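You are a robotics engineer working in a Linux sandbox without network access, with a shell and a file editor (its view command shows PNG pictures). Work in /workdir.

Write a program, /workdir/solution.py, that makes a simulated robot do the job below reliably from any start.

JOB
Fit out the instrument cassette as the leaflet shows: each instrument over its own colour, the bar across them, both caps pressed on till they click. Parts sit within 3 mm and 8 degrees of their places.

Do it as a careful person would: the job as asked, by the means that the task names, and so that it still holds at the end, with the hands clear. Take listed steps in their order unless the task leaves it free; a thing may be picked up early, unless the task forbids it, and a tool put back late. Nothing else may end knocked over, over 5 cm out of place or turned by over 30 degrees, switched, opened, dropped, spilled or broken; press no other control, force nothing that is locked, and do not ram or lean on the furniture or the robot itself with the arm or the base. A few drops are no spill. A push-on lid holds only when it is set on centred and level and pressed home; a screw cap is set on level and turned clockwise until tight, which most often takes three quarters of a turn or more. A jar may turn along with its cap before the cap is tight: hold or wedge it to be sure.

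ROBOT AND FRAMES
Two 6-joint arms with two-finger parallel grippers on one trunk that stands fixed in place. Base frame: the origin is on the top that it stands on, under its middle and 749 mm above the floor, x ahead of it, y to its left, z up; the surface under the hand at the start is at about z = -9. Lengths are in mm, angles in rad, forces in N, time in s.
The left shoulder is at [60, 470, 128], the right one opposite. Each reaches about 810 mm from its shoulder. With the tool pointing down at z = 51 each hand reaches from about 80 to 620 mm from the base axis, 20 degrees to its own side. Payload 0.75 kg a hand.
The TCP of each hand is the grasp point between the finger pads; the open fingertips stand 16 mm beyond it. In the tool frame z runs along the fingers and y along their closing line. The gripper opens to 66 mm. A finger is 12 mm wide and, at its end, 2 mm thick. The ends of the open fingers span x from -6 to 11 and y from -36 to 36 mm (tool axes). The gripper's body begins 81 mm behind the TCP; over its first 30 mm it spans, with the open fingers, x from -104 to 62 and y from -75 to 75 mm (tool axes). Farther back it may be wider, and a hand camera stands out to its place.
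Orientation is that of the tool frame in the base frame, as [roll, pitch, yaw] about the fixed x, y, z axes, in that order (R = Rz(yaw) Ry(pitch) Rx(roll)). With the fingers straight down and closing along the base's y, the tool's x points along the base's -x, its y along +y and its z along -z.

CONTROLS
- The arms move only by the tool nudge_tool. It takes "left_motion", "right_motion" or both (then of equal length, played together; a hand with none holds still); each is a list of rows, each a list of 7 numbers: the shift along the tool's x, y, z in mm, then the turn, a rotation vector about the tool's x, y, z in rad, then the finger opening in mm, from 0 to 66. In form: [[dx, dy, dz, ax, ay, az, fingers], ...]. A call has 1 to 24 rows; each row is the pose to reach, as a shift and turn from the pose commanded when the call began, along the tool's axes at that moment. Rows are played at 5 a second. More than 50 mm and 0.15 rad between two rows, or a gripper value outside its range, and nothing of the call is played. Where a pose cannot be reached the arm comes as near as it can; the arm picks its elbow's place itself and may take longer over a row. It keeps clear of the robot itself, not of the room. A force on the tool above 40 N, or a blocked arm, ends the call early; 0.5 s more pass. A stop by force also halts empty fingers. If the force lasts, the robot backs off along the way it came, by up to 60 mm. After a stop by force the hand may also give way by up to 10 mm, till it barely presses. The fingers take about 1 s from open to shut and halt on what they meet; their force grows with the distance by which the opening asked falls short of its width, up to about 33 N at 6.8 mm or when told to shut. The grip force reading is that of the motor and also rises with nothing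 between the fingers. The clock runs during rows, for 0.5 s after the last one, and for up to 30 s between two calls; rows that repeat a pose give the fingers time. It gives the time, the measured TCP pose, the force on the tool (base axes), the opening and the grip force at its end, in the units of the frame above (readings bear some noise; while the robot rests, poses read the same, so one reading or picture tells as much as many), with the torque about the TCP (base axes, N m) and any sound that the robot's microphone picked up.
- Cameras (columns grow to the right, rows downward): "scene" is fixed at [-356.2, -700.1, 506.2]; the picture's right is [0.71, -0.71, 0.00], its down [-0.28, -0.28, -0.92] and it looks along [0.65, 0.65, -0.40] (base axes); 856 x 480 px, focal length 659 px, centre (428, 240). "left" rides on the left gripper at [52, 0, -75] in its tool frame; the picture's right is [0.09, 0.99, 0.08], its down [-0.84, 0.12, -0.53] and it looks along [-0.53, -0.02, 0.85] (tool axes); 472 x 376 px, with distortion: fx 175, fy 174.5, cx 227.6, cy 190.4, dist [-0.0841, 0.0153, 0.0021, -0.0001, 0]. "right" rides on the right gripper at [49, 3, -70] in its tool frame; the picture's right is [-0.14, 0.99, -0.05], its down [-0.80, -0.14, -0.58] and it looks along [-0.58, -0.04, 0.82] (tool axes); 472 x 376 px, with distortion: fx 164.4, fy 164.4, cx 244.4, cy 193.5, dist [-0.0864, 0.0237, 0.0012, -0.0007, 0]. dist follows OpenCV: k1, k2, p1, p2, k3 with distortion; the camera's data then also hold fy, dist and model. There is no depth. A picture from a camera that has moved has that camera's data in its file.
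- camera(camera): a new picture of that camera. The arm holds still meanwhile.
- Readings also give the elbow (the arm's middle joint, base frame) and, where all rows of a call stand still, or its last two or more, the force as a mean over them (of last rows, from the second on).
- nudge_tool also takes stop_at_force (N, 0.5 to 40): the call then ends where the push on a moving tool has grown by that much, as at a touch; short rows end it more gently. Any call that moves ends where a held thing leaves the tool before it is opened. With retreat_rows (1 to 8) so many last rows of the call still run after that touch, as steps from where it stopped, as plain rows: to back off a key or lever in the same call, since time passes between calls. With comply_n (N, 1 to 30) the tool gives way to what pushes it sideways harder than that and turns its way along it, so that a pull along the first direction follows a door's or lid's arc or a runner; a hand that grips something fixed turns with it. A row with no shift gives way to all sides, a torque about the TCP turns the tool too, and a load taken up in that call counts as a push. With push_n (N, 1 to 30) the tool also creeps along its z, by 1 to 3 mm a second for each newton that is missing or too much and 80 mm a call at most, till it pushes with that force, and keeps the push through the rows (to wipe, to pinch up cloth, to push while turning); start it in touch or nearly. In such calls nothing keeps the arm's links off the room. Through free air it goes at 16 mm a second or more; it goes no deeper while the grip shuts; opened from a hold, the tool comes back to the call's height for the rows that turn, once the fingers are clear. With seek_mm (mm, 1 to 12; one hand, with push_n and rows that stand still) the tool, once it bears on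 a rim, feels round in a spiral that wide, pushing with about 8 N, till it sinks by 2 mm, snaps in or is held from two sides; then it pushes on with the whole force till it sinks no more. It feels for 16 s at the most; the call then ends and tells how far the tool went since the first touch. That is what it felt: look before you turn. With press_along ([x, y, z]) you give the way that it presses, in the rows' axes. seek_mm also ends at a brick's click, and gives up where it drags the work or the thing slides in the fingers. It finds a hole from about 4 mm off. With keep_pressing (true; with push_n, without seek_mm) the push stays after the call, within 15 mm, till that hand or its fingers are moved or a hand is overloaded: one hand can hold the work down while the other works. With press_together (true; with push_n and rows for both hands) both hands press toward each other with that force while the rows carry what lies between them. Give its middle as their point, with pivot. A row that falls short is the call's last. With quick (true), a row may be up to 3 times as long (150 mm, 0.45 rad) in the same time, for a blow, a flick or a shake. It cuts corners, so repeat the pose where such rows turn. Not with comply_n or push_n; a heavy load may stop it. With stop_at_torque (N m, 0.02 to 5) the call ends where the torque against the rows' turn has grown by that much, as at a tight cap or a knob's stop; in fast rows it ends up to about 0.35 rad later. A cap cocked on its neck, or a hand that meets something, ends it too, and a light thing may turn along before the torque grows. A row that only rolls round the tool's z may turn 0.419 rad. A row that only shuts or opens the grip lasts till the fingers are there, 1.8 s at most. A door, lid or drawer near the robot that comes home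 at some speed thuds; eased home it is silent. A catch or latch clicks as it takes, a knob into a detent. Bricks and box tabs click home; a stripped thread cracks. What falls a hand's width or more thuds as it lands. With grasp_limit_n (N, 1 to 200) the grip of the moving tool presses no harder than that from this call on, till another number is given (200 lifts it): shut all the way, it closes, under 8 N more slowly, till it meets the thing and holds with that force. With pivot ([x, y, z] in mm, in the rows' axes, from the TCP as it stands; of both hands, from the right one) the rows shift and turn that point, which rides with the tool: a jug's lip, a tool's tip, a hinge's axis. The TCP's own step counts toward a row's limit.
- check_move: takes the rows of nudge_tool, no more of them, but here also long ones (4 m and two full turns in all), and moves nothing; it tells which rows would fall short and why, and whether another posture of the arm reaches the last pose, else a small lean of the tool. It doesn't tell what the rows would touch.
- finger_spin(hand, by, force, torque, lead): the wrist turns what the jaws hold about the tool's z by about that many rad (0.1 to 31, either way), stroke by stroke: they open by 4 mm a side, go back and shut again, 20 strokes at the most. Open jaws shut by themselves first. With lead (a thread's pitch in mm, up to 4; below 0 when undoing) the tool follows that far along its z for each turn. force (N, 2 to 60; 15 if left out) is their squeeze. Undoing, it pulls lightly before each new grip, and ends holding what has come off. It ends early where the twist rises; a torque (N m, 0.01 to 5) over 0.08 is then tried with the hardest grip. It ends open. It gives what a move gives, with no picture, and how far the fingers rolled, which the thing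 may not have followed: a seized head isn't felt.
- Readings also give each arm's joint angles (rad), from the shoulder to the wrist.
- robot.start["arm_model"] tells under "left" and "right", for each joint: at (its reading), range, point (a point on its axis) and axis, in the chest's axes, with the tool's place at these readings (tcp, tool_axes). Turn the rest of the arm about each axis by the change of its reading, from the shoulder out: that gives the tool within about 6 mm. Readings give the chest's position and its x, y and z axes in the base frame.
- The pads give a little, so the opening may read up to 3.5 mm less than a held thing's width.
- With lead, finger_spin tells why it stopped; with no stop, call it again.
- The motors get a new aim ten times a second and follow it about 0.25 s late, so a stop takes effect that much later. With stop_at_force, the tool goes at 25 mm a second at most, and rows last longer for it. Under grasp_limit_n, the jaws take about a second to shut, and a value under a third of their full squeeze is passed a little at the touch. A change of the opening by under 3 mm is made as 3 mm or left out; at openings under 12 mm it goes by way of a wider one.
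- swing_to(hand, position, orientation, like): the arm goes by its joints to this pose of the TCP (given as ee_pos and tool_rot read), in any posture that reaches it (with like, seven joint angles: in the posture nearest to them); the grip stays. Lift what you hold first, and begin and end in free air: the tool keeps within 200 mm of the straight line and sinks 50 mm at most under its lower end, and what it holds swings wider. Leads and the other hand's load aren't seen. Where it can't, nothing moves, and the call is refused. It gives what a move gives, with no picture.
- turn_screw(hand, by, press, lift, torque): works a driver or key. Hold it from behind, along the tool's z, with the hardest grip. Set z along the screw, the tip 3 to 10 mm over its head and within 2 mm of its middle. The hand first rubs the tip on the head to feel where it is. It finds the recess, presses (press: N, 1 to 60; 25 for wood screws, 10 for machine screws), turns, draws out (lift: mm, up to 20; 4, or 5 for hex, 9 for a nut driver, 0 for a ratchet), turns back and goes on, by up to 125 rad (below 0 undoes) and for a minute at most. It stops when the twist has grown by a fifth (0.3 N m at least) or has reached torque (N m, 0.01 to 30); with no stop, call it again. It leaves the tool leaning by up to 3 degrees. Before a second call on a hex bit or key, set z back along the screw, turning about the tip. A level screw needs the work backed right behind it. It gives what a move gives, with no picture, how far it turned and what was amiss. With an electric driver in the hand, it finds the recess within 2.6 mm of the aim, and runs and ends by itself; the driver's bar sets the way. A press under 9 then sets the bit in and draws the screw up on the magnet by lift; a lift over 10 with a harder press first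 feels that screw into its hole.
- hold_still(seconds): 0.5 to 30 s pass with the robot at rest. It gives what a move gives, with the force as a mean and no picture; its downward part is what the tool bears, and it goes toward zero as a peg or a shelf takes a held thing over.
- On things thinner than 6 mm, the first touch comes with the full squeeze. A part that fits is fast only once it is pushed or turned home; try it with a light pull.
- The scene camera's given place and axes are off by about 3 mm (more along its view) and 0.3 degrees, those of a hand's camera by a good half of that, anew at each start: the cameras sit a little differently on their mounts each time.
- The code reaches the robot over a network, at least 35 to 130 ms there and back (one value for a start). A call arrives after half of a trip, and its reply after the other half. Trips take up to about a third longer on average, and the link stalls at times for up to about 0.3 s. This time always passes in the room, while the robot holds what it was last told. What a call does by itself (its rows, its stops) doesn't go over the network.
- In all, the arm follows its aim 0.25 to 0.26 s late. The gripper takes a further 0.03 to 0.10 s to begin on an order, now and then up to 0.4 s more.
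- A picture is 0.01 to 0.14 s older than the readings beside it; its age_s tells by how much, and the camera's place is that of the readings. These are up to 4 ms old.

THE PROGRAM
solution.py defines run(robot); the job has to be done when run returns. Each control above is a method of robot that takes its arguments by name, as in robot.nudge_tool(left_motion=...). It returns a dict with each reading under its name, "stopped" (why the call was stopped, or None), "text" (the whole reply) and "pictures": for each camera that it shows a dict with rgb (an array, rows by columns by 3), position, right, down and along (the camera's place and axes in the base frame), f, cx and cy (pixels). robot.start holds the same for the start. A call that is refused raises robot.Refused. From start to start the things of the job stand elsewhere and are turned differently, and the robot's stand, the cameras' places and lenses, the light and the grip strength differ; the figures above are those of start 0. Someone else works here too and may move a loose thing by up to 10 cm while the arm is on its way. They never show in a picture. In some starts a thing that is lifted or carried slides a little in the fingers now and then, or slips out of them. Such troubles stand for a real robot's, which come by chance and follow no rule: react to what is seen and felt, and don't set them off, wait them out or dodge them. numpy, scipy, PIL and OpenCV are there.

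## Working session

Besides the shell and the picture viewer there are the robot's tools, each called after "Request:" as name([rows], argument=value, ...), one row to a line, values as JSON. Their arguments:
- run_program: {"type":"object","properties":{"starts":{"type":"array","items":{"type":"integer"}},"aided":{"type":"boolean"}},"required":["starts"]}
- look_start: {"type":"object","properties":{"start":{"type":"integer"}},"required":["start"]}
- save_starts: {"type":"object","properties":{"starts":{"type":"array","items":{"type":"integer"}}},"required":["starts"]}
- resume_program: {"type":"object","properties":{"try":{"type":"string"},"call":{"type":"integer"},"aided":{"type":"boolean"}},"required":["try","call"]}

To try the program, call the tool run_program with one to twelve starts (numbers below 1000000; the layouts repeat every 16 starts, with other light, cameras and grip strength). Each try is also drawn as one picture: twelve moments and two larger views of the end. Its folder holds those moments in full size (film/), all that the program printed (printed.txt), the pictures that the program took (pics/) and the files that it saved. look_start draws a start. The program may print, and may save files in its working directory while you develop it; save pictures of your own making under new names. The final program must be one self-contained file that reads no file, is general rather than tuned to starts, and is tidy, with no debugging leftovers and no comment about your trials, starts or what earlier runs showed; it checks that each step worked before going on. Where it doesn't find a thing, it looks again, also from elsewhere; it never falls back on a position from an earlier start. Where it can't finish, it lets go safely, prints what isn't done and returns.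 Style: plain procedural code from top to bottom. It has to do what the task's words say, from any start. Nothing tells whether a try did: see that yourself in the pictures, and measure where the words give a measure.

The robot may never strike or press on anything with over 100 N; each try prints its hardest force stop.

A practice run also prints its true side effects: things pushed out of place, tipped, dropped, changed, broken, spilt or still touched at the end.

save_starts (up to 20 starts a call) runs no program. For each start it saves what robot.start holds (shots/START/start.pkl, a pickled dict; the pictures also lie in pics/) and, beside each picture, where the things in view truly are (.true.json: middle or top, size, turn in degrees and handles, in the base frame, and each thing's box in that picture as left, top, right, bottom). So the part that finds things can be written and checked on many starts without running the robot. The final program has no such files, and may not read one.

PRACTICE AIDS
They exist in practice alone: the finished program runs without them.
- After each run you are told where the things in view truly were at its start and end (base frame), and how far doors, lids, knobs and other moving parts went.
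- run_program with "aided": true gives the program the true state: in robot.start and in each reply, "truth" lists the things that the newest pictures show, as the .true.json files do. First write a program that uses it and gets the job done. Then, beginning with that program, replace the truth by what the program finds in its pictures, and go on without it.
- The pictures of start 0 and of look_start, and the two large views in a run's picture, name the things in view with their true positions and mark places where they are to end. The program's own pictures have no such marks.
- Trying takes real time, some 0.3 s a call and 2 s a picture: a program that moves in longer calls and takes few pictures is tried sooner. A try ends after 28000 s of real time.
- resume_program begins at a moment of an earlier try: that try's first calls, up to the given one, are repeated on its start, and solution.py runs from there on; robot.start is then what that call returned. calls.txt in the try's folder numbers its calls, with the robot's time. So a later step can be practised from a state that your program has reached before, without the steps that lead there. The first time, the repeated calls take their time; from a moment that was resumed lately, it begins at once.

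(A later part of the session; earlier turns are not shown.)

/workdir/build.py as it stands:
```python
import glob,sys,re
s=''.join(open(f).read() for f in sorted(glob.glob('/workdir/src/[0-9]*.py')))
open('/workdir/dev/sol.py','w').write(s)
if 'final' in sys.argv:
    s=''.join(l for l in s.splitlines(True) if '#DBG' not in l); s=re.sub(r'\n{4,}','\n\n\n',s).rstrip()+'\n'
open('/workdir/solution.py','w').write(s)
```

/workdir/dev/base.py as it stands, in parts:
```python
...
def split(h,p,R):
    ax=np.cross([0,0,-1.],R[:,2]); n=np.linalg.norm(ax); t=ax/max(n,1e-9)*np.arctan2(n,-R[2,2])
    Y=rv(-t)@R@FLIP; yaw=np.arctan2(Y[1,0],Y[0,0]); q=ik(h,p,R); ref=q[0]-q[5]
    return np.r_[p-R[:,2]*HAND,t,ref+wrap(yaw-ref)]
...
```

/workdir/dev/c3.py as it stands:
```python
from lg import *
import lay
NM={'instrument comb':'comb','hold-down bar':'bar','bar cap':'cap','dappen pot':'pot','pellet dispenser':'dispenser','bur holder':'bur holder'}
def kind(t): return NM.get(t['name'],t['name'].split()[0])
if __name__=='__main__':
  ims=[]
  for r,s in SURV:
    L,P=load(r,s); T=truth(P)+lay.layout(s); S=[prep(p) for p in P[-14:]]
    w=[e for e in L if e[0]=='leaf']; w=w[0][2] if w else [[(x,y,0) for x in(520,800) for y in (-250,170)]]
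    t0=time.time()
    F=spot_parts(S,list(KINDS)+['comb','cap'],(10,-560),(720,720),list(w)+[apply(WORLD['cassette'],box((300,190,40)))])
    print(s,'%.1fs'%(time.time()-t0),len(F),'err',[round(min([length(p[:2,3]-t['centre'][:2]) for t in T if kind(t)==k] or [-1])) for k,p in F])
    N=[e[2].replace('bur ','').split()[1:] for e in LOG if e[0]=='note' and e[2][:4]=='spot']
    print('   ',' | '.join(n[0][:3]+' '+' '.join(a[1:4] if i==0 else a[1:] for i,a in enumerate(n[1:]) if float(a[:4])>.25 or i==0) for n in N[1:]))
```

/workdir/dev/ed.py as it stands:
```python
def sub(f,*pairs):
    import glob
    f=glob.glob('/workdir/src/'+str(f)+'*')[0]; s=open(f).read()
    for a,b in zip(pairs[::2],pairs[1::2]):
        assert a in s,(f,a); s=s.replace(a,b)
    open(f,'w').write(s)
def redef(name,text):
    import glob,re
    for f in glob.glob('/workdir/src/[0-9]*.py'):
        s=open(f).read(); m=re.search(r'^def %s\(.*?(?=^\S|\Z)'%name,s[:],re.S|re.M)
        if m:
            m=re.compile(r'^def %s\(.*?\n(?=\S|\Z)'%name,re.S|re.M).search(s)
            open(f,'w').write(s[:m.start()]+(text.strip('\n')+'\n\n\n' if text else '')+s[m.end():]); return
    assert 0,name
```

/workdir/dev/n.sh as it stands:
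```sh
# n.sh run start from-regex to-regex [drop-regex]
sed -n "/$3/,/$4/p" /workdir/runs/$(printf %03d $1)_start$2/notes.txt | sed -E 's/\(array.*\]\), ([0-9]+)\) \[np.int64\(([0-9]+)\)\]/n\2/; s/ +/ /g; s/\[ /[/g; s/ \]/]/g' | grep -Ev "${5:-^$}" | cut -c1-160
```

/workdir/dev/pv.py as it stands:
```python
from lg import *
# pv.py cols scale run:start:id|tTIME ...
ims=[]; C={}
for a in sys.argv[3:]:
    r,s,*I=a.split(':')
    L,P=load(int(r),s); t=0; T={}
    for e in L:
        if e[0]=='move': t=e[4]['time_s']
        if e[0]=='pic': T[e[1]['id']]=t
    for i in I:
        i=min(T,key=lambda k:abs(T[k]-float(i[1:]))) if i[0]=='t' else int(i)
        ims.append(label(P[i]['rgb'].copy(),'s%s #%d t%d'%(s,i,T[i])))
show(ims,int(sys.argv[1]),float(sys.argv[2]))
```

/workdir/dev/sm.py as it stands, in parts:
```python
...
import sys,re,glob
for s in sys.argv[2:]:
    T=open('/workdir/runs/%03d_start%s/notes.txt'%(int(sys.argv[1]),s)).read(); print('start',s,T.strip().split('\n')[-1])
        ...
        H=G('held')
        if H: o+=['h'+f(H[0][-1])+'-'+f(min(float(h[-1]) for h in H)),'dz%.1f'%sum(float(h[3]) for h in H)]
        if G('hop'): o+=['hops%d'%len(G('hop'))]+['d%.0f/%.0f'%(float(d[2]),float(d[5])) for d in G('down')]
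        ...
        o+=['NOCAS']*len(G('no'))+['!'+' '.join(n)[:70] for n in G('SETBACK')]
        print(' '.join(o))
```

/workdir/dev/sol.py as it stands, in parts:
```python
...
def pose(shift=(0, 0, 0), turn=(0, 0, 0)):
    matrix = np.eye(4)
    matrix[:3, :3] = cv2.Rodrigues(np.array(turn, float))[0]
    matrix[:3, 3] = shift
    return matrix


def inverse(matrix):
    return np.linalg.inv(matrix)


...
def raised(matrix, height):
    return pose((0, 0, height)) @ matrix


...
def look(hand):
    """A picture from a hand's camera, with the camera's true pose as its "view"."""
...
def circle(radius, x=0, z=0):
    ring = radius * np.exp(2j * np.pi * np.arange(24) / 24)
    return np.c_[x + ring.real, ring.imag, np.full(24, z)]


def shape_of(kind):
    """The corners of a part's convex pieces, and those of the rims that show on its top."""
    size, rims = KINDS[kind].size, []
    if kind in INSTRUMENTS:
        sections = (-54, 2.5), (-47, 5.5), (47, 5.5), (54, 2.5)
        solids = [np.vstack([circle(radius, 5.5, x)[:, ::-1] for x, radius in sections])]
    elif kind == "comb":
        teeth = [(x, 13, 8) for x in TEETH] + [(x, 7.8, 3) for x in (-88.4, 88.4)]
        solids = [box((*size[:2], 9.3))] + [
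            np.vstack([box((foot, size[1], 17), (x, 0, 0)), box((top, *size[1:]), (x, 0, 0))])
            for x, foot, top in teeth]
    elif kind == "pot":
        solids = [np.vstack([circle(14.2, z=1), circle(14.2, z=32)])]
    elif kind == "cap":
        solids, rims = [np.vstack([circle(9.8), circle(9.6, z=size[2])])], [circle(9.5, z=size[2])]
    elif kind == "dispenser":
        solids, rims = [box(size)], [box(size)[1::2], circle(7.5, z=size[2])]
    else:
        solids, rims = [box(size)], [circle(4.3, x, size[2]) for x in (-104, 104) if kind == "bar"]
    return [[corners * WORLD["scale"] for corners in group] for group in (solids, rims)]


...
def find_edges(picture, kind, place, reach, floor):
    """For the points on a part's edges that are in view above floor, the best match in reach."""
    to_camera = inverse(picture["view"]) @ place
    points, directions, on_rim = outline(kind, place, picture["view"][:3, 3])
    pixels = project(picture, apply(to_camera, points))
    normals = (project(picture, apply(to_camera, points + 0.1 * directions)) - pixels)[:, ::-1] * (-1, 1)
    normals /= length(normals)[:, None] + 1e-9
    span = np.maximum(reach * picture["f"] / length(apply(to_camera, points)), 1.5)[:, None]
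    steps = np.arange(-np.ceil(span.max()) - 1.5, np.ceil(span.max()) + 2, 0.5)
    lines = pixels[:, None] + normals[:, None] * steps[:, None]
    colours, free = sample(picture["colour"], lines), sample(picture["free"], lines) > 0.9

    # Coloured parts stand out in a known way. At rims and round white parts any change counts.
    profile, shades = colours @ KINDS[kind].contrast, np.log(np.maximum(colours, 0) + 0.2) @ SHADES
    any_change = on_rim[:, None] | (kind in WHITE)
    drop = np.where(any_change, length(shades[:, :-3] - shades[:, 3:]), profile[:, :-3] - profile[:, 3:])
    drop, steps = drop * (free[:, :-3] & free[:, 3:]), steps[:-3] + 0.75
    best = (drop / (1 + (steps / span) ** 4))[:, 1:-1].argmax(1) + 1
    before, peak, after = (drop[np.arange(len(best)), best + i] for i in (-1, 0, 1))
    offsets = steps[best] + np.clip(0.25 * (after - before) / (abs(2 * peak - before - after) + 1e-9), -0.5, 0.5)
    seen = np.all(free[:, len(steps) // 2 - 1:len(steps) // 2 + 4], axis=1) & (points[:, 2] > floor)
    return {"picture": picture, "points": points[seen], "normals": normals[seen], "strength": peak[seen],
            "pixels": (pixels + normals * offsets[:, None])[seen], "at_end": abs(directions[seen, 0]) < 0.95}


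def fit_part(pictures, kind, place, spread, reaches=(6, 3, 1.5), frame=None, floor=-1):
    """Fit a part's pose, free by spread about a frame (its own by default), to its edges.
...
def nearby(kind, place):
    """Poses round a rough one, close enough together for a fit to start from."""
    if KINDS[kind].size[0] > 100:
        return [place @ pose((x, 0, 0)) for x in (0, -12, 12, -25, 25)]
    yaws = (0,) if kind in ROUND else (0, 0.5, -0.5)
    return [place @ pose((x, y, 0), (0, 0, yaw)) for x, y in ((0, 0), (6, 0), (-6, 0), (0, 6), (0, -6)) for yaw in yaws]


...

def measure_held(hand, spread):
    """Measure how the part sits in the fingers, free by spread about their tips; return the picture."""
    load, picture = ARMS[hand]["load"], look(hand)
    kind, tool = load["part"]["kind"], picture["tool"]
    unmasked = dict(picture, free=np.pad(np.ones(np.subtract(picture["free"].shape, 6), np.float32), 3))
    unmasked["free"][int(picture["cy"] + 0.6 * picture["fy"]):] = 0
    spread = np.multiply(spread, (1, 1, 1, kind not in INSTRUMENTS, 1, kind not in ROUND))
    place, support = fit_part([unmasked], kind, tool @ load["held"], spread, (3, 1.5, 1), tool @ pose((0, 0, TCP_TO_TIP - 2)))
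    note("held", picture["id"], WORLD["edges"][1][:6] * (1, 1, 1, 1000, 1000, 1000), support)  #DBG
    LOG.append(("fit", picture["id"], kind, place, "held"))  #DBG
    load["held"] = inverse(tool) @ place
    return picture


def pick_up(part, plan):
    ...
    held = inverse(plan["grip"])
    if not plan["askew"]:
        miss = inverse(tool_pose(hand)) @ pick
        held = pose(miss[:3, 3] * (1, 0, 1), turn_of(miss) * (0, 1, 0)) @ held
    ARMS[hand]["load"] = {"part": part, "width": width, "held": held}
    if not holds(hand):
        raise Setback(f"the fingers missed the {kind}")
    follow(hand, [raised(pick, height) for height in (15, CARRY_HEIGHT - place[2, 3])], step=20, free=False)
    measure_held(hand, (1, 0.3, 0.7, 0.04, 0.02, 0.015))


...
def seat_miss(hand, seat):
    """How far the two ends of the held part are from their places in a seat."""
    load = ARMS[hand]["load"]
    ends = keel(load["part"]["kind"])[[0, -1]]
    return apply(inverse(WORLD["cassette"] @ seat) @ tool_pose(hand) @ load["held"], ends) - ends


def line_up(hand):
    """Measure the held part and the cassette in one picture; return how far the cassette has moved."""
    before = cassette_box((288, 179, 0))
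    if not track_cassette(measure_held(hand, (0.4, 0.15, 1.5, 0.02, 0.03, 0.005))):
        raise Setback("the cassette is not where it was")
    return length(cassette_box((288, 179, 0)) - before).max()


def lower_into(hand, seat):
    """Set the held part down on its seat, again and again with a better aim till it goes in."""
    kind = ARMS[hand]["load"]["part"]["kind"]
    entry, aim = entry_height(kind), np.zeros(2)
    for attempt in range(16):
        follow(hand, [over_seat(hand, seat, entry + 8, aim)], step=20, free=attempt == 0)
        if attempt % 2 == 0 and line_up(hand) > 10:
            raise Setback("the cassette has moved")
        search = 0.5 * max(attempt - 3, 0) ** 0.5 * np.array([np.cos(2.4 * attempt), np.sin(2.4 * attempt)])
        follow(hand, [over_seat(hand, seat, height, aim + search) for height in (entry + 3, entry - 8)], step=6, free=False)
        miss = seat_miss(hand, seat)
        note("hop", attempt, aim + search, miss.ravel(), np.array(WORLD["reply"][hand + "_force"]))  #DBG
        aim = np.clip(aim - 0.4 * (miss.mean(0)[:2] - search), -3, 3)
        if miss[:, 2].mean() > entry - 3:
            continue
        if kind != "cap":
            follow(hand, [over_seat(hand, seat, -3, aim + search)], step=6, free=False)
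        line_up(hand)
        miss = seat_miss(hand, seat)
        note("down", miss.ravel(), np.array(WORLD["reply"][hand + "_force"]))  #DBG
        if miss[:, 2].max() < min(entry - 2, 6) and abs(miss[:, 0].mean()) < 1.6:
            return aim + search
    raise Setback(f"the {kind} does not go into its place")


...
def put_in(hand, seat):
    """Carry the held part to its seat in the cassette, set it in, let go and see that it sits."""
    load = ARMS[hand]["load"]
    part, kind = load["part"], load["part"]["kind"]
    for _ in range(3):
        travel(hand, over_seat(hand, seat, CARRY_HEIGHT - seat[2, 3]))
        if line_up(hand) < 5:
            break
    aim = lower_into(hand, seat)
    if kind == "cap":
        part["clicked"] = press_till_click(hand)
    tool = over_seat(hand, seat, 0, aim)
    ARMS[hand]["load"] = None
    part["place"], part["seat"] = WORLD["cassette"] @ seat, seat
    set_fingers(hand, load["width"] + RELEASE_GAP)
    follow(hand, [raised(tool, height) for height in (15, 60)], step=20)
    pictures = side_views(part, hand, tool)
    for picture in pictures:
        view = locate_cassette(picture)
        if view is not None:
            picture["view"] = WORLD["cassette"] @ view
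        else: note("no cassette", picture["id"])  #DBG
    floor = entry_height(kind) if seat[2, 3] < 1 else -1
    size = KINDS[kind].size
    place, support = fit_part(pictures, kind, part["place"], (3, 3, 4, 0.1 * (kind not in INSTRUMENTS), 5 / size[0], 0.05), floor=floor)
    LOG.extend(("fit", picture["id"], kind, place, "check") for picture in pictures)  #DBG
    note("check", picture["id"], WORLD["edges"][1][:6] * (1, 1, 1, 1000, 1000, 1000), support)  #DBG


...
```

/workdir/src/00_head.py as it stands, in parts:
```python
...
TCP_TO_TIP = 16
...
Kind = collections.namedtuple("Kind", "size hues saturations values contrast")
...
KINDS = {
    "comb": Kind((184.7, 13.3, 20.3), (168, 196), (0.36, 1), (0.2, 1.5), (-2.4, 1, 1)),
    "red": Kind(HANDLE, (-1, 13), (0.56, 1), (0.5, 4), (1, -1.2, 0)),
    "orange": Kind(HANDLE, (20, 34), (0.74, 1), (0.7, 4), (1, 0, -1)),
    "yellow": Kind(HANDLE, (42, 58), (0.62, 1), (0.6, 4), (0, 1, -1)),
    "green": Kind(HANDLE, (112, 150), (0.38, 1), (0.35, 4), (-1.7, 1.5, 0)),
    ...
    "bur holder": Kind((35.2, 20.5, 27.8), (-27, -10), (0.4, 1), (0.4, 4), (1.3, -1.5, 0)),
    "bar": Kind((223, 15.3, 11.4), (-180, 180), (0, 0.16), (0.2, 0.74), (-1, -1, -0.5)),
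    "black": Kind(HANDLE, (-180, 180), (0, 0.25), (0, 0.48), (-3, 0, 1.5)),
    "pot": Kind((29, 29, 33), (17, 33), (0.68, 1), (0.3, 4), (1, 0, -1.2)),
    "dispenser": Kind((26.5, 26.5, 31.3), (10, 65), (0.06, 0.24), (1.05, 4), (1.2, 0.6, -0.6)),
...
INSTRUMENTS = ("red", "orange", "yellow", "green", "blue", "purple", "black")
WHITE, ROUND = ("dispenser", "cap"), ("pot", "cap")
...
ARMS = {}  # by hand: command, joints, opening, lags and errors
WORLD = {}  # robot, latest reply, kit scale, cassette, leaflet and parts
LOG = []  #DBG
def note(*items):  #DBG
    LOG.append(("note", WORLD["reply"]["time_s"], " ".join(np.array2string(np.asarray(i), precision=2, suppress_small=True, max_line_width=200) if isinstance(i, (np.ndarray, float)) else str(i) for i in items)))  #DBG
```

View /workdir/v/a.png

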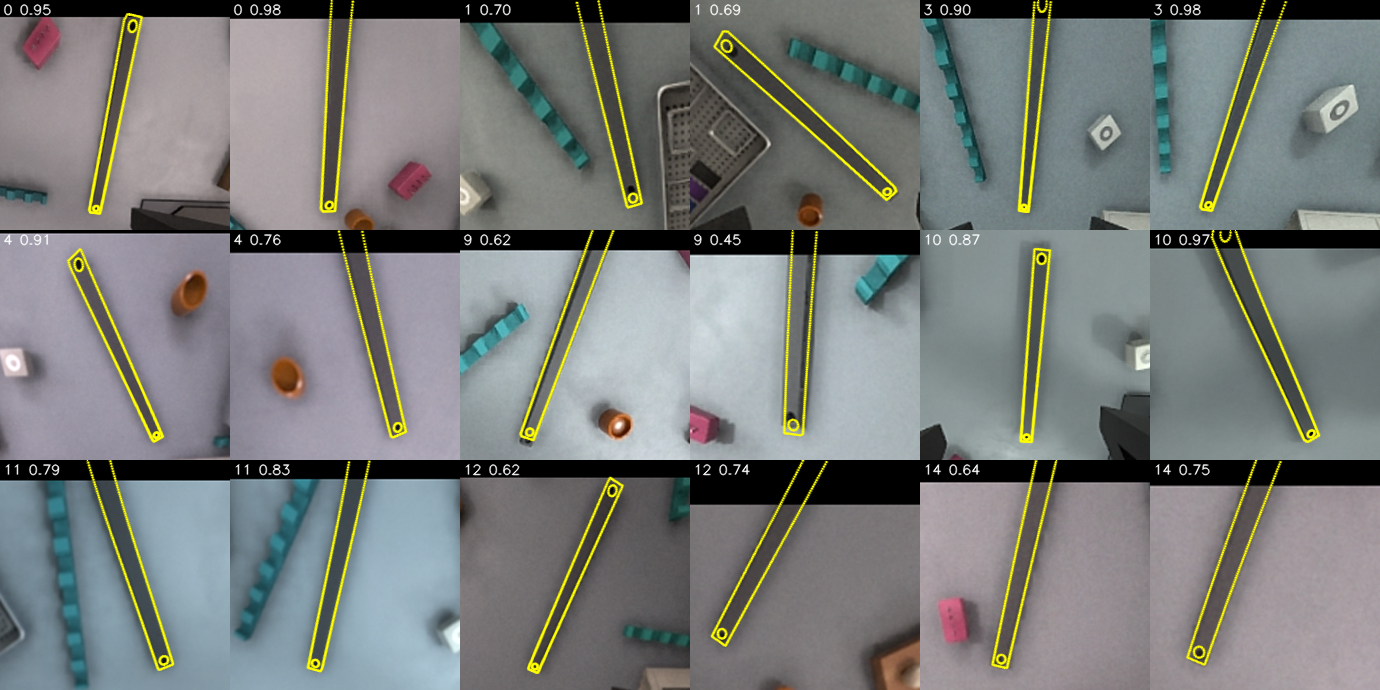

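```bash
cd /workdir && python3 - <<'E'
import sys; sys.path.insert(0,'/workdir/dev')
from ed import *
sub('00','(0, 0.16), (0.2, 0.74)','(0, 0.15), (0.2, 0.69)')
sub('55','& (points[:, 2] > floor)\n','& (points[:, 2] > floor)\n    seen &= ~on_rim | (reach <= 3)\n',
'solids = [np.vstack([circle(14.2, z=1), circle(14.2, z=32)])]','solids, rims = [np.vstack([circle(14, z=0.5), circle(14, z=32)])], [circle(11.5, z=size[2])]')
sub('00','Kind((29, 29, 33)','Kind((28.2, 28.2, 33)')
redef('measure_held','''
def measure_held(hand, gain):
    """Measure how the part sits in the fingers, if that raises its support by gain; return the picture."""
    load, picture = ARMS[hand]["load"], look(hand)
    kind, tool = load["part"]["kind"], picture["tool"]
    unmasked = dict(picture, free=np.pad(np.ones(np.subtract(picture["free"].shape, 6), np.float32), 3))
    unmasked["free"][int(picture["cy"] + 0.6 * picture["fy"]):] = 0
    spread = 1, 0.3, 1, 0.03 * (kind not in INSTRUMENTS), 0.025, 0.015 * (kind not in ROUND)
    before = fit_part([unmasked], kind, tool @ load["held"], np.zeros(6), (1,))[1]
    place, support = fit_part([unmasked], kind, tool @ load["held"], spread, (3, 1.5, 1), tool @ pose((0, 0, TCP_TO_TIP - 2)))
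    note("held", picture["id"], WORLD["edges"][1][:6] * (1, 1, 1, 1000, 1000, 1000), float(before), support)  #DBG
    if support > max(before + gain, 0.4):
        note("changed")  #DBG
        load["held"] = inverse(tool) @ place
    LOG.append(("fit", picture["id"], kind, tool @ load["held"], "held"))  #DBG
    return picture
''')
sub('70','measure_held(hand, (1, 0.3, 0.7, 0.04, 0.02, 0.015))','measure_held(hand, gain=-0.1)','measure_held(hand, (0.4, 0.15, 1.5, 0.02, 0.03, 0.005))','measure_held(hand, gain=0.12)',
'''        line_up(hand)
        miss = seat_miss(hand, seat)
        note("down"''','''        if KINDS[kind].size[0] > 100:
            line_up(hand)
        miss = seat_miss(hand, seat)
        note("down"''','and abs(miss[:, 0].mean()) < 1.6','and (kind not in INSTRUMENTS or abs(miss[0, 0]) < 1.3)',
'''    size = KINDS[kind].size
    place, support = fit_part(pictures, kind, part["place"], (3, 3, 4, 0.1 * (kind not in INSTRUMENTS), 5 / size[0], 0.05), floor=floor)''',
'''    size = KINDS[kind].size
    place, support = fit_part(pictures, kind, part["place"], (3, 3, 4, 0.02 * (kind not in INSTRUMENTS), 0.03, 0.05 * (kind not in ROUND)), frame=raised(part["place"], 0.8 * size[2]), floor=floor)''')
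s=open('/workdir/dev/sm.py').read().replace("'dz%.1f'%sum(float(h[3]) for h in H)","'ch%d'%len(G('changed'))"); open('/workdir/dev/sm.py','w').write(s)
E
python3 build.py; cd dev; python3 c3.py | grep -v err | sed 's/.*hol/hol/' | cut -c1-200 | head -20
```

```text
hol .90 | bar .85 .30@530,550 | bla .80 .31@132,-479 .30@123,565 | pot .89 | dis .84 .39@366,-537 .27@546,459 | cap .87 .78@559,464 | cap .78
hol .85 | bar .70 | bla .86 .33@374,-560 .29@320,247 | pot .80 | dis .86 | cap .81 .68@147,576 | cap .68
hol .90 | bar .85 .35@460,84 .28@341,209 | bla .84 .30@132,-385 .27@2,-1 | pot .94 | dis .82 | cap .89 .84@498,35 | cap .84
hol .90 | bar .76 | bla .83 .33@172,416 | pot .83 .28@288,502 | dis .85 .30@525,-520 .29@527,-557 | cap .84 .79@522,539 .42@523,-513 | cap .79 .42@523,-513 .35@521,-559
hol .94 | bar .47 .32@690,-471 | bla .53 .40@135,-547 .38@355,-493 | pot .75 | dis .90 .36@158,-535 .29@508,358 | cap .88 .82@528,354 .44@149,-555 | cap .82 .44@149,-555 .37@151,-526
hol .66 .57@42,-128 .38@42,-128 | bar .80 .46@457,8 .27@167,474 | bla .67 .41@455,65 .39@111,-517 | pot .93 | dis .86 .31@121,-523 .28@445,-561 | cap .85 .67@392,248 .42@120,-539 | cap .67 .42@120,-53
hol .81 .44@622,-220 | bar .73 .35@369,223 .31@156,-472 | bla .89 .38@421,222 .36@482,142 | pot .63 | dis .79 | cap .82 .75@552,510 | cap .75
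hol .80 | bar .65 .29@165,468 | bla .87 .29@310,-395 | pot .72 | dis .68 .28@555,388 | cap .78 .76@569,387 .37@68,-329 | cap .77 .37@68,-329
hol .94 | bar .66 .50@369,-560 .33@159,-463 | bla .89 .40@141,-485 .34@385,-552 | pot .86 | dis .76 .60@510,-265 .26@566,387 | cap .80 .69@508,176 .35@533,-262 | cap .69 .35@533,-262
```

Request:
run_program(starts=[1,2,4,5,7,8], aided=true)

```text
start 1: the program ran to its end; ended at 653 s after 492 calls; force stops 0; side effects: none; picture: runs/019_start1/film.png
truly, at the start (base frame, mm): instrument comb middle [97.0, 139.0, 1.0], turned 24.0 degrees; instrument comb middle [210.0, -183.0, 1.0], turned 34.0 degrees; red mirror middle [276.0, 499.0, 10.0], turned -89.0 degrees; orange probe middle [276.0, 540.0, 10.0], turned -89.0 degrees; yellow explorer middle [283.0, 292.0, 10.0], turned 91.0 degrees; green scaler middle [281.0, 332.0, 10.0], turned -89.0 degrees; blue plugger middle [279.0, 416.0, 10.0], turned -89.0 degrees; purple burnisher middle [281.0, 375.0, 10.0], turned -89.0 degrees; black excavator middle [278.0, 458.0, 10.0], turned -89.0 degrees; dappen pot middle [146.0, -39.0, 7.0], turned 90.0 degrees; bur holder middle [69.0, -224.0, 11.0], turned -45.0 degrees; pellet dispenser middle [304.0, -250.0, 7.0], turned -59.0 degrees; hold-down bar middle [210.0, -107.0, -4.0], turned 12.0 degrees; bar cap middle [385.0, 607.0, -2.0], turned 96.0 degrees; bar cap middle [142.0, 579.0, -2.0], turned 1.0 degrees; model premolar middle [395.0, -491.0, 20.0], turned -84.0 degrees
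truly, at the end (base frame, mm): instrument comb middle [341.0, 126.0, 5.0], turned -84.0 degrees; instrument comb middle [274.0, 119.0, 5.0], turned 96.0 degrees; red mirror middle [299.0, 202.0, 10.0], turned -84.0 degrees; orange probe middle [301.0, 174.0, 10.0], turned -84.0 degrees; yellow explorer middle [305.0, 148.0, 10.0], turned -84.0 degrees; green scaler middle [308.0, 122.0, 10.0], turned -84.0 degrees; blue plugger middle [309.0, 95.0, 10.0], turned -84.0 degrees; purple burnisher middle [313.0, 69.0, 10.0], turned -84.0 degrees; black excavator middle [315.0, 43.0, 10.0], turned -84.0 degrees; dappen pot middle [380.0, -16.0, 11.0], turned -175.0 degrees; bur holder middle [322.0, -22.0, 15.0], turned 95.0 degrees; pellet dispenser middle [266.0, -27.0, 11.0], turned 96.0 degrees; hold-down bar middle [307.0, 122.0, 23.0], turned 96.0 degrees; bar cap middle [296.0, 229.0, 37.0], turned -49.0 degrees; bar cap middle [142.0, 579.0, -2.0], turned 1.0 degrees; model molar middle [340.0, -442.0, 19.0], turned -84.0 degrees
skip cap

start 2: the program ran to its end; ended at 764 s after 592 calls; force stops 0; side effects: none; picture: runs/019_start2/film.png
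truly, at the start (base frame, mm): instrument comb middle [148.0, 90.0, 3.0], turned -80.0 degrees; instrument comb middle [503.0, -174.0, 3.0], turned -137.0 degrees; red mirror middle [265.0, 448.0, 11.0], turned -117.0 degrees; orange probe middle [335.0, 586.0, 11.0], turned -117.0 degrees; yellow explorer middle [230.0, 379.0, 11.0], turned 63.0 degrees; green scaler middle [300.0, 517.0, 11.0], turned -116.0 degrees; blue plugger middle [317.0, 552.0, 11.0], turned -117.0 degrees; purple burnisher middle [282.0, 483.0, 11.0], turned -117.0 degrees; black excavator middle [247.0, 414.0, 11.0], turned -117.0 degrees; dappen pot middle [251.0, -105.0, 9.0], turned -64.0 degrees; bur holder middle [341.0, -72.0, 12.0], turned 3.0 degrees; pellet dispenser middle [339.0, -149.0, 9.0], turned 19.0 degrees; hold-down bar middle [285.0, -215.0, -2.0], turned -3.0 degrees; bar cap middle [89.0, 336.0, 0.0], turned 89.0 degrees; model premolar middle [398.0, -472.0, 24.0], turned -84.0 degrees; model incisor middle [346.0, -478.0, 25.0], turned -84.0 degrees
truly, at the end (base frame, mm): instrument comb middle [338.0, 139.0, 6.0], turned 96.0 degrees; instrument comb middle [276.0, 132.0, 6.0], turned -84.0 degrees; red mirror middle [298.0, 209.0, 11.0], turned -84.0 degrees; orange probe middle [301.0, 184.0, 11.0], turned -84.0 degrees; yellow explorer middle [304.0, 160.0, 11.0], turned -84.0 degrees; green scaler middle [306.0, 135.0, 11.0], turned -84.0 degrees; blue plugger middle [310.0, 110.0, 11.0], turned -84.0 degrees; purple burnisher middle [311.0, 85.0, 11.0], turned -84.0 degrees; black excavator middle [314.0, 61.0, 11.0], turned -84.0 degrees; dappen pot middle [375.0, 6.0, 12.0], turned -10.0 degrees; bur holder middle [322.0, 1.0, 16.0], turned -84.0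 degrees; pellet dispenser middle [268.0, -5.0, 12.0], turned -173.0 degrees; hold-down bar middle [306.0, 135.0, 23.0], turned -84.0 degrees; bar cap middle [317.0, 36.0, 37.0], turned -83.0 degrees; bar cap middle [295.0, 235.0, 37.0], turned -63.0 degrees; model molar middle [340.0, -421.0, 23.0], turned -84.0 degrees
515 pot the pot has moved

start 4: the program ran to its end; ended at 681 s after 528 calls; force stops 0; side effects: none; picture: runs/019_start4/film.png
truly, at the start (base frame, mm): instrument comb middle [472.0, 12.0, 9.0], turned 89.0 degrees; instrument comb middle [133.0, -9.0, 9.0], turned 93.0 degrees; red mirror middle [278.0, 406.0, 18.0], turned -109.0 degrees; orange probe middle [252.0, 329.0, 18.0], turned -109.0 degrees; yellow explorer middle [239.0, 290.0, 18.0], turned 71.0 degrees; green scaler middle [292.0, 444.0, 18.0], turned -109.0 degrees; blue plugger middle [319.0, 520.0, 18.0], turned -109.0 degrees; purple burnisher middle [266.0, 366.0, 18.0], turned -109.0 degrees; black excavator middle [305.0, 482.0, 18.0], turned -109.0 degrees; dappen pot middle [297.0, -167.0, 15.0], turned 92.0 degrees; bur holder middle [524.0, -360.0, 19.0], turned 105.0 degrees; pellet dispenser middle [353.0, -372.0, 15.0], turned -91.0 degrees; hold-down bar middle [362.0, -236.0, 5.0], turned 29.0 degrees; bar cap middle [521.0, 540.0, 6.0], turned 24.0 degrees; bar cap middle [402.0, 309.0, 6.0], turned 106.0 degrees; instrument cassette middle [350.0, 64.0, 22.0], turned -89.0 degrees
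truly, at the end (base frame, mm): instrument comb middle [472.0, 12.0, 9.0], turned 89.0 degrees; instrument comb middle [384.0, 86.0, 13.0], turned 91.0 degrees; red mirror middle [349.0, 163.0, 16.0], turned -89.0 degrees; orange probe middle [349.0, 137.0, 16.0], turned -89.0 degrees; yellow explorer middle [350.0, 111.0, 16.0], turned -89.0 degrees; green scaler middle [351.0, 85.0, 16.0], turned -89.0 degrees; blue plugger middle [352.0, 59.0, 16.0], turned -89.0 degrees; purple burnisher middle [351.0, 33.0, 16.0], turned -89.0 degrees; black excavator middle [351.0, 6.0, 16.0], turned -89.0 degrees; dappen pot middle [410.0, -55.0, 19.0], turned -34.0 degrees; bur holder middle [353.0, -56.0, 23.0], turned 91.0 degrees; pellet dispenser middle [298.0, -57.0, 19.0], turned -179.0 degrees; hold-down bar middle [351.0, 86.0, 30.0], turned 91.0 degrees; bar cap middle [352.0, -19.0, 44.0], turned -126.0 degrees; bar cap middle [349.0, 190.0, 44.0], turned 0.0 degrees; model molar middle [329.0, -472.0, 30.0], turned -89.0 degrees
skip comb
436 bur holder the bur holder has moved

start 5: the program ran to its end; ended at 916 s after 646 calls; force stops 0; side effects: none; picture: runs/019_start5/film.png
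truly, at the start (base frame, mm): instrument comb middle [299.0, -118.0, 2.0], turned -8.0 degrees; instrument comb middle [144.0, -6.0, 2.0], turned 83.0 degrees; red mirror middle [458.0, 403.0, 11.0], turned -113.0 degrees; orange probe middle [504.0, 511.0, 11.0], turned -113.0 degrees; yellow explorer middle [415.0, 295.0, 11.0], turned 67.0 degrees; green scaler middle [489.0, 475.0, 11.0], turned -113.0 degrees; blue plugger middle [474.0, 440.0, 11.0], turned -113.0 degrees; purple burnisher middle [445.0, 367.0, 11.0], turned -113.0 degrees; black excavator middle [429.0, 331.0, 11.0], turned -113.0 degrees; dappen pot middle [604.0, -153.0, 8.0], turned 92.0 degrees; bur holder middle [112.0, -262.0, 12.0], turned 121.0 degrees; pellet dispenser middle [281.0, -292.0, 8.0], turned -63.0 degrees; hold-down bar middle [319.0, -206.0, -2.0], turned -22.0 degrees; bar cap middle [264.0, 286.0, 0.0], turned -76.0 degrees; bar cap middle [156.0, 349.0, 0.0], turned -77.0 degrees; instrument cassette middle [369.0, 91.0, 15.0], turned -91.0 degrees
truly, at the end (base frame, mm): instrument comb middle [343.0, 111.0, 6.0], turned -91.0 degrees; instrument comb middle [405.0, 110.0, 6.0], turned -90.0 degrees; red mirror middle [459.0, 404.0, 11.0], turned -113.0 degrees; orange probe middle [374.0, 160.0, 11.0], turned -90.0 degrees; yellow explorer middle [375.0, 135.0, 11.0], turned -90.0 degrees; green scaler middle [374.0, 110.0, 11.0], turned -90.0 degrees; blue plugger middle [374.0, 86.0, 11.0], turned -91.0 degrees; purple burnisher middle [372.0, 60.0, 11.0], turned -90.0 degrees; black excavator middle [373.0, 35.0, 11.0], turned -91.0 degrees; dappen pot middle [427.0, -26.0, 12.0], turned -170.0 degrees; bur holder middle [373.0, -26.0, 16.0], turned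 -91.0 degrees; pellet dispenser middle [319.0, -26.0, 12.0], turned -90.0 degrees; hold-down bar middle [374.0, 111.0, 23.0], turned -91.0 degrees; bar cap middle [375.0, 211.0, 37.0], turned 1.0 degrees; bar cap middle [373.0, 10.0, 37.0], turned 56.0 degrees; model molar middle [340.0, -421.0, 23.0], turned -95.0 degrees
248 red the left arm cannot reach that far
322 red the left arm cannot reach that far
674 pot the pot has moved

start 7: the program ran to its end; ended at 860 s after 628 calls; force stops 0; side effects: none; picture: runs/019_start7/film.png
truly, at the start (base frame, mm): instrument comb middle [339.0, -92.0, 9.0], turned 3.0 degrees; instrument comb middle [413.0, -164.0, 9.0], turned 2.0 degrees; red mirror middle [261.0, 366.0, 18.0], turned -92.0 degrees; orange probe middle [267.0, 531.0, 18.0], turned -92.0 degrees; yellow explorer middle [263.0, 448.0, 18.0], turned 88.0 degrees; green scaler middle [257.0, 282.0, 18.0], turned 88.0 degrees; blue plugger middle [265.0, 490.0, 18.0], turned -92.0 degrees; purple burnisher middle [258.0, 324.0, 18.0], turned -92.0 degrees; black excavator middle [262.0, 407.0, 18.0], turned -92.0 degrees; dappen pot middle [496.0, -95.0, 15.0], turned -9.0 degrees; bur holder middle [440.0, -265.0, 19.0], turned 157.0 degrees; pellet dispenser middle [231.0, 20.0, 15.0], turned -48.0 degrees; hold-down bar middle [289.0, -197.0, 4.0], turned 1.0 degrees; bar cap middle [428.0, 589.0, 6.0], turned 76.0 degrees; bar cap middle [497.0, 158.0, 6.0], turned 57.0 degrees; instrument cassette middle [379.0, 99.0, 22.0], turned -89.0 degrees
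truly, at the end (base frame, mm): instrument comb middle [413.0, 126.0, 13.0], turned 91.0 degrees; instrument comb middle [445.0, 131.0, 9.0], turned 89.0 degrees; red mirror middle [378.0, 206.0, 16.0], turned 91.0 degrees; orange probe middle [379.0, 179.0, 16.0], turned -90.0 degrees; yellow explorer middle [379.0, 152.0, 16.0], turned -89.0 degrees; green scaler middle [379.0, 125.0, 16.0], turned -89.0 degrees; blue plugger middle [381.0, 98.0, 16.0], turned -89.0 degrees; purple burnisher middle [381.0, 72.0, 17.0], turned -89.0 degrees; black excavator middle [381.0, 45.0, 17.0], turned -89.0 degrees; dappen pot middle [439.0, -18.0, 19.0], turned 77.0 degrees; bur holder middle [382.0, -19.0, 23.0], turned -89.0 degrees; pellet dispenser middle [324.0, -20.0, 19.0], turned -179.0 degrees; hold-down bar middle [380.0, 127.0, 31.0], turned 91.0 degrees; bar cap middle [379.0, 233.0, 45.0], turned 0.0 degrees; bar cap middle [381.0, 19.0, 45.0], turned -44.0 degrees; model molar middle [377.0, -441.0, 29.0], turned -57.0 degrees
183 comb the right arm cannot reach that far
282 comb the right arm cannot reach that far
skip comb
712 bar the cassette is not where it was
skip bar

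start 8: the program ran to its end; ended at 932 s after 663 calls; force stops 0; side effects: none; picture: runs/019_start8/film.png
truly, at the start (base frame, mm): instrument comb middle [182.0, -7.0, 2.0], turned -82.0 degrees; instrument comb middle [130.0, -276.0, 2.0], turned -93.0 degrees; red mirror middle [376.0, 466.0, 11.0], turned 87.0 degrees; orange probe middle [367.0, 267.0, 11.0], turned 87.0 degrees; yellow explorer middle [374.0, 426.0, 11.0], turned -93.0 degrees; green scaler middle [371.0, 346.0, 11.0], turned 87.0 degrees; blue plugger middle [369.0, 307.0, 11.0], turned 87.0 degrees; purple burnisher middle [372.0, 386.0, 11.0], turned 87.0 degrees; black excavator middle [364.0, 228.0, 11.0], turned -93.0 degrees; dappen pot middle [472.0, -255.0, 8.0], turned -150.0 degrees; bur holder middle [460.0, -400.0, 12.0], turned -119.0 degrees; pellet dispenser middle [264.0, -264.0, 8.0], turned 66.0 degrees; hold-down bar middle [355.0, -206.0, -2.0], turned -4.0 degrees; bar cap middle [238.0, 168.0, 0.0], turned 29.0 degrees; bar cap middle [597.0, 368.0, 0.0], turned 17.0 degrees; instrument cassette middle [350.0, 38.0, 15.0], turned -90.0 degrees
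truly, at the end (base frame, mm): instrument comb middle [213.0, 10.0, -1.0], turned -80.0 degrees; instrument comb middle [130.0, -276.0, 2.0], turned -93.0 degrees; red mirror middle [353.0, 140.0, 7.0], turned -91.0 degrees; orange probe middle [351.0, 113.0, 7.0], turned -90.0 degrees; yellow explorer middle [352.0, 90.0, 7.0], turned -91.0 degrees; green scaler middle [351.0, 64.0, 7.0], turned -90.0 degrees; blue plugger middle [352.0, 38.0, 7.0], turned -90.0 degrees; purple burnisher middle [351.0, 12.0, 7.0], turned -91.0 degrees; black excavator middle [351.0, -11.0, 7.0], turned -90.0 degrees; dappen pot middle [405.0, -74.0, 12.0], turned 32.0 degrees; bur holder middle [351.0, -74.0, 16.0], turned 89.0 degrees; pellet dispenser middle [296.0, -74.0, 12.0], turned -90.0 degrees; hold-down bar middle [351.0, 64.0, 23.0], turned -90.0 degrees; bar cap middle [352.0, 166.0, 37.0], turned 111.0 degrees; bar cap middle [597.0, 368.0, 0.0], turned 17.0 degrees; model premolar middle [300.0, -465.0, 25.0], turned -107.0 degrees
174 comb the left arm stopped: stopped in row 8 (left hand): the held thing left the tool; the commanded pose
259 comb the fingers missed the comb
343 comb the fingers missed the comb
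428 comb the fingers missed the comb
skip cap
```

```bash
cd /workdir && python3 - <<'E'
s=open('/workdir/dev/sm.py').read()
s=s.replace("for s in sys.argv[2:]:","ALL='all' in sys.argv\nfor s in [a for a in sys.argv[2:] if a!='all'] or sorted(int(d.split('start')[1]) for d in glob.glob('/workdir/runs/%03d_*'%int(sys.argv[1]))):")
s=s.replace("        print(' '.join(o))","""        C=G('check'); fine=C and len(G('hop'))<3 and float(C[-1][7])>.58 and max(abs(float(v)) for v in C[-1][1:4])<1.55 and not G('no') and not G('SETBACK') and min([float(n[-1]) for n in G('over')+G('near')]+[1])>.7 and ('cap' not in o[0] or G('heard'))
        if ALL or not fine: print(' '.join(o))""")
open('/workdir/dev/sm.py','w').write(s)
E
python3 dev/sm.py 19
```

```text
start 1 653 cpu 28.9
comb 163 l0.1 o99 n96 h87-67 ch1 hops1 d-0/-0 C43 0.4 0.5 -1.0 -0 5 -4 s90 NOCAS
blac 422 l1.5 o91 n93 h94-31 ch1 hops1 d1/1 C107 -0.5 0.4 -0.0 -0 7 4 s53
pot  538 r0.6 o96 n96 h80-79 ch1 hops1 d-0/-0 C128 -0.0 0.1 -0.6 34 66 -0 s92 NOCAS
bar  569 r1.9 o91 n82 h82-46 ch1 hops1 d1/1 C136 -0.3 -0.5 1.5 27 -1 2 s58
cap  643
start 2 764 cpu 39.1
blac 408 l3.5 o92 n90 h95-29 ch1 hops1 d1/1 C107 -0.3 -0.0 -0.0 0 -2 -6 s58
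disp 442 r0.5 o99 n94 h81-64 ch2 hops3 d-0/-0 C115 -0.2 -0.2 0.9 4 -34 9 s94
pot  512 r0.7 o91 n0 !the pot has moved
bar  628 r2.2 o83 n97 h76-34 ch3 hops5 d7/6 d6/7 d6/8 d6/7 d-1/0 C163 -0.5 0.1 2.6 -23 24 -10 s49
start 4 681 cpu 35.95
comb 183
blac 366 l2.6 o91 n91 h92-30 ch1 hops1 d-0/0 C100 -0.5 -0.8 -1.5 0 -50 -0 s55
bur  424 r0.0 o93 n0 !the bur holder has moved
bur  505 r14.5 o92 n97 h72-70 ch1 hops1 d1/1 C134 -0.6 -0.7 -1.9 13 25 -7 s90 NOCAS
bar  574 r1.9 o92 n83 h87-48 ch1 hops1 d1/2 C149 0.4 -0.3 3.5 10 45 -14 s41
start 5 916 cpu 52.2
red  248 o96 !the left arm cannot reach that far
red  322 o96 !the left arm cannot reach that far
blac 552 l3.5 o81 n87 h89-15 ch1 hops1 d1/1 C137 0.0 0.5 0.4 -0 -12 10 s49
bur  616 r0.0 o91 n86 h75-45 ch1 hops1 d-1/-1 C151 0.1 0.2 -1.8 -5 -24 -6 s81
pot  647 r3.5 o96 n1 !the pot has moved
bar  799 r2.5 o84 n75 h78-32 ch1 hops1 d1/1 C186 0.8 -1.1 1.0 38 13 1 s55
cap  833 l0.3 o73 n68 h81-70 ch2 hops1 d0/0 P6:13N snap C193 0.4 0.4 -0.9 -2 21 0 s88
start 7 860 cpu 49.13
comb 161 r3.4 o99 n94 h90-58 ch2 !the right arm cannot reach that far
comb 260 r4.1 o99 n95 h90-42 ch2 !the right arm cannot reach that far
comb 345
yell 434 l0.9 o96 n93 h80-50 ch2 hops1 d-1/-1 C105 -1.5 -1.6 -0.6 -0 -62 5 s79
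gree 465 l0.9 o94 n91 h87-28 ch1 hops1 d-1/-1 C113 -0.3 -1.6 -0.9 -0 -59 -3 s61
blac 555 l1.5 o83 n90 h93-26 ch1 hops1 d-1/-1 C137 1.5 -1.3 -2.2 -0 -22 -23 s52
disp 583 l0.5 o92 n88 h60-60 ch2 hops1 d1/1 C144 1.1 -0.6 1.6 11 -88 -13 s86
bur  620 r0.0 o87 n86 h75-49 ch1 hops1 d-1/-1 C151 -0.6 -0.1 -1.7 -45 -16 -14 s83
bar  696 r2.9 o73 n81 h89-83 ch1 NOCAS !the cassette is not where it was
bar  775
cap  786 l0.5 o86 n76 h83-56 ch2 hops1 d1/1 P15:20N snap C187 0.8 -0.4 0.1 18 30 -0 s72 NOCAS
start 8 932 cpu 61.58
comb 160 l0.1 o98 n96 h89-89 ch1 !the left arm stopped: stopped in row 8 (left hand): the held thing lef
comb 247 l0.1 o80 n53 !the fingers missed the comb
comb 336 l0.1 o81 n48 !the fingers missed the comb
comb 419 l0.1 o81 n53 !the fingers missed the comb
red  503 l3.3 o97 n95 h90-52 ch1 hops1 d-2/-2 C124 0.1 -0.9 -3.0 0 -0 -3 s76
oran 537 l1.0 o96 n97 h71-58 ch1 hops1 d-2/-2 C132 -0.3 -1.7 -2.9 -0 2 0 s78
yell 569 l0.9 o97 n97 h88-61 ch1 hops1 d-3/-3 C140 0.2 -0.1 -3.1 -0 1 -4 s83
gree 598 l0.9 o98 n98 h91-67 ch1 hops1 d-2/-3 C148 -0.7 -0.4 -3.2 -0 2 -2 s70
blue 635 l0.9 o98 n97 h90-61 ch1 hops1 d-3/-2 C156 0.0 -0.8 -3.4 -0 2 2 s70
purp 670 l0.9 o98 n94 h89-45 ch2 hops1 d-2/-2 C164 -0.4 -1.1 -3.8 0 -7 -5 s63
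blac 704 l2.8 o81 n81 h90-37 ch1 hops1 d-3/-3 C172 -0.5 1.9 -3.1 -0 0 2 s67
bar  854 r1.2 o79 n85 h86-42 ch1 hops1 d-1/-0 C201 0.6 0.0 2.8 -3 38 -15 s42
cap  932
```

```bash
cd /workdir/dev && for s in 1 4 8; do echo S$s; grep -E "spot (cap|comb)|leaflet" ../runs/019_start$s/notes.txt | head -6 | cut -c1-120; done; grep -c refused ../runs/019_start*/notes.txt; sh n.sh 19 5 "==== red" SETB | head -12;  sh n.sh 19 7 "==== comb" SETB "settle"| head -16; grep "way red" ../runs/019_start7/notes.txt; sh n.sh 19 7 "==== red" "grip" | head; grep "no cass" ../runs/019_start*/notes.txt
```

```text
S1
100 leaflet 643 755 [437.84   0.02   0.57] [-115.61  358.91] 282.22
100 leaflet 81 96 [470.94  -0.07   0.57] [-836.04 -425.57] 245.03
152 spot comb 0.98@208,-183 0.93@98,138
152 spot comb 0.93@98,138
152 spot cap 0.79@390,603 0.60@148,577 0.19@698,-265
152 spot cap 0.60@148,577 0.19@698,-265 0.15@699,-148
S4
96 leaflet 285 437 [497.08  -0.02   0.56] [-179.46  290.07] 263.9
96 leaflet 39 58 [533.06   0.03   0.55] [-789.5 -484.5] 227.54
145 spot comb 0.98@134,-9 0.87@473,10
145 spot comb 0.87@473,10
145 spot cap 0.86@403,308 0.83@522,539 0.26@523,-514
145 spot cap 0.83@522,539 0.26@523,-514 0.18@419,621
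S8
98 leaflet 360 457 [506.43  -0.04   0.59] [-151.44  319.42] 264.28
98 leaflet 78 82 [512.4    0.02   0.54] [-817.34 -520.18] 229.26
149 spot comb 0.94@185,-6 0.93@130,-275
149 spot comb 0.93@130,-275
149 spot cap 0.90@243,167 0.09@713,-294 0.09@714,-274
149 spot cap 0.11@586,653 0.09@713,-294 0.09@714,-274
../runs/019_start1/notes.txt:6
../runs/019_start2/notes.txt:3
../runs/019_start4/notes.txt:0
../runs/019_start5/notes.txt:0
../runs/019_start7/notes.txt:0
../runs/019_start8/notes.txt:0
238 ==== red
248 way red [-0.77 0.25]
248 over 52 [0.49 0.57 -0.03] 0.96
248 travel [-32.91]
248 SETBACK the left arm cannot reach that far
312 ==== red
322 way red [-0.56 0.57]
322 over 71 [0.8 0.31 -0.03] 0.96
322 travel [-32.72]
322 SETBACK the left arm cannot reach that far
146 ==== comb
161 over 36 [0.21 0.31 -0.03] 0.99
161 plan right 3.4 [-49.14 0. 24.21] [0.56 -0. -0.83] [0.83 -0. 0.56]
164 near 37 [0.52 0.5 -0.03] 0.94
168 grip 13. 13.68 [-0.64 -0.3 0.49]
170 held 38 [-0.19 -0.05 0.5 8.16 13.51 -0.15] 0.82 0.9
170 changed
170 travel [-0.98 -1.78 0.84 -2.18 -1.99 10.33]
183 held 39 [-3.66 0.13 -3.4 11.28 328.33 0.93] 0.27 0.58
183 changed
183 cassette 39 n213 [-0.26 -0.09 0.04] [-0.88 -0.26 0.19]
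183 SETBACK the right arm cannot reach that far
247 ==== comb
260 over 58 [-0.1 0.53 -0.03] 0.99
260 plan right 4.09 [-49.14 0. 24.21] [0.56 -0. -0.83] [0.83 -0. 0.56]
263 near 59 [0.24 0.24 -0.03] 0.95
146 way red [-0.47  4.96]
247 way red [-0.48  8.41]
345 way red [-0.31  7.2 ]
357 way red [-0.44  0.67]
364 way red [0.4  0.63]
370 way red [-0.5   0.16]
345 ==== red
357 way red [-0.44 0.67]
357 over 80 [0.53 0.05 -0.] 0.91
357 travel [-28.8]
364 way red [0.4 0.63]
364 over 81 [0.4 -0.05 -0.01] 0.89
364 travel [-28.33]
370 way red [-0.5 0.16]
370 over 82 [0.45 -0.15 -0.03] 0.9
370 plan left 1.52 [9.29 0. 14.12] [0.17 -0. -0.99] [0.99 -0. 0.17]
../runs/019_start1/notes.txt:191 no cassette 43
../runs/019_start1/notes.txt:564 no cassette 127
../runs/019_start4/notes.txt:537 no cassette 134
../runs/019_start7/notes.txt:712 no cassette 162
../runs/019_start7/notes.txt:816 no cassette 186
```

```bash
cd /workdir/dev && rm -f ../v/a.png; python3 pv.py 3 1 19:7:38:39:80:162:186 19:5:52 19:1:43:127 19:4:134; sh n.sh 19 7 "==== bar" SETB "settle"| head -12; python3 - <<'E'
from lg import *
L,P=load(19,7)
for e in L:
    if e[0]=='goal' and e[1]=='right': g=e
    if e[0]=='move' and 165<e[4]['time_s']<184: print(e[4]['time_s'],e[4]['right_ee_pos'],e[3],e[4]['right_force'])
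E
```

```text
691 ==== bar
696 over 159 [-0.51 0.43 -0.03] 0.73
696 plan right 2.88 [-47.25 0. 18.62] [0.45 0. -0.89] [-0.89 0. -0.45]
699 near 160 [-3.18 -0.25 -0.04] 0.81
705 grip 14.7 15.73 [-0.03 1.35 -1.02]
707 held 161 [0.9 -0.07 0.14 10.46 -8.75 0.74] 0.76 0.89
707 changed
707 travel [1.07 -8.39 -8.94 15.]
712 held 162 [0.08 0.02 0.7 1.34 -2.25 -0.33] 0.79 0.83
712 no cassette 162
712 SETBACK the cassette is not where it was
775 ==== bar
165.5 [279.4, -82.4, 35.5] [ 1.3   0.34  1.92 -0.83  0.8  -1.43] [0.0, 4.2, 5.3]
166.7 [279.6, -81.9, 23.7] [ 1.3   0.37  1.93 -0.86  0.78 -1.39] [-0.2, 4.4, 5.2]
168.2 [279.7, -82.4, 22.9] [ 1.3   0.37  1.93 -0.87  0.77 -1.38] [-0.2, 2.4, 4.2]
170.4 [282.1, -83.9, 84.8] [ 1.29  0.25  1.87 -0.76  0.91 -1.55] [-0.3, -2.6, -9.8]
176.2 [233.6, -8.8, 83.7] [ 1.27  0.35  1.61 -0.17  0.9   0.17] [5.5, 16.5, -0.1]
181.5 [346.7, 66.0, 113.5] [0.99 0.59 1.2  0.38 0.87 2.28] [-10.6, -16.4, -3.1]
183.3 [408.3, 83.6, 82.4] [0.92 0.83 0.86 0.37 0.98 2.26] [4.5, 6.7, 4.8]
```

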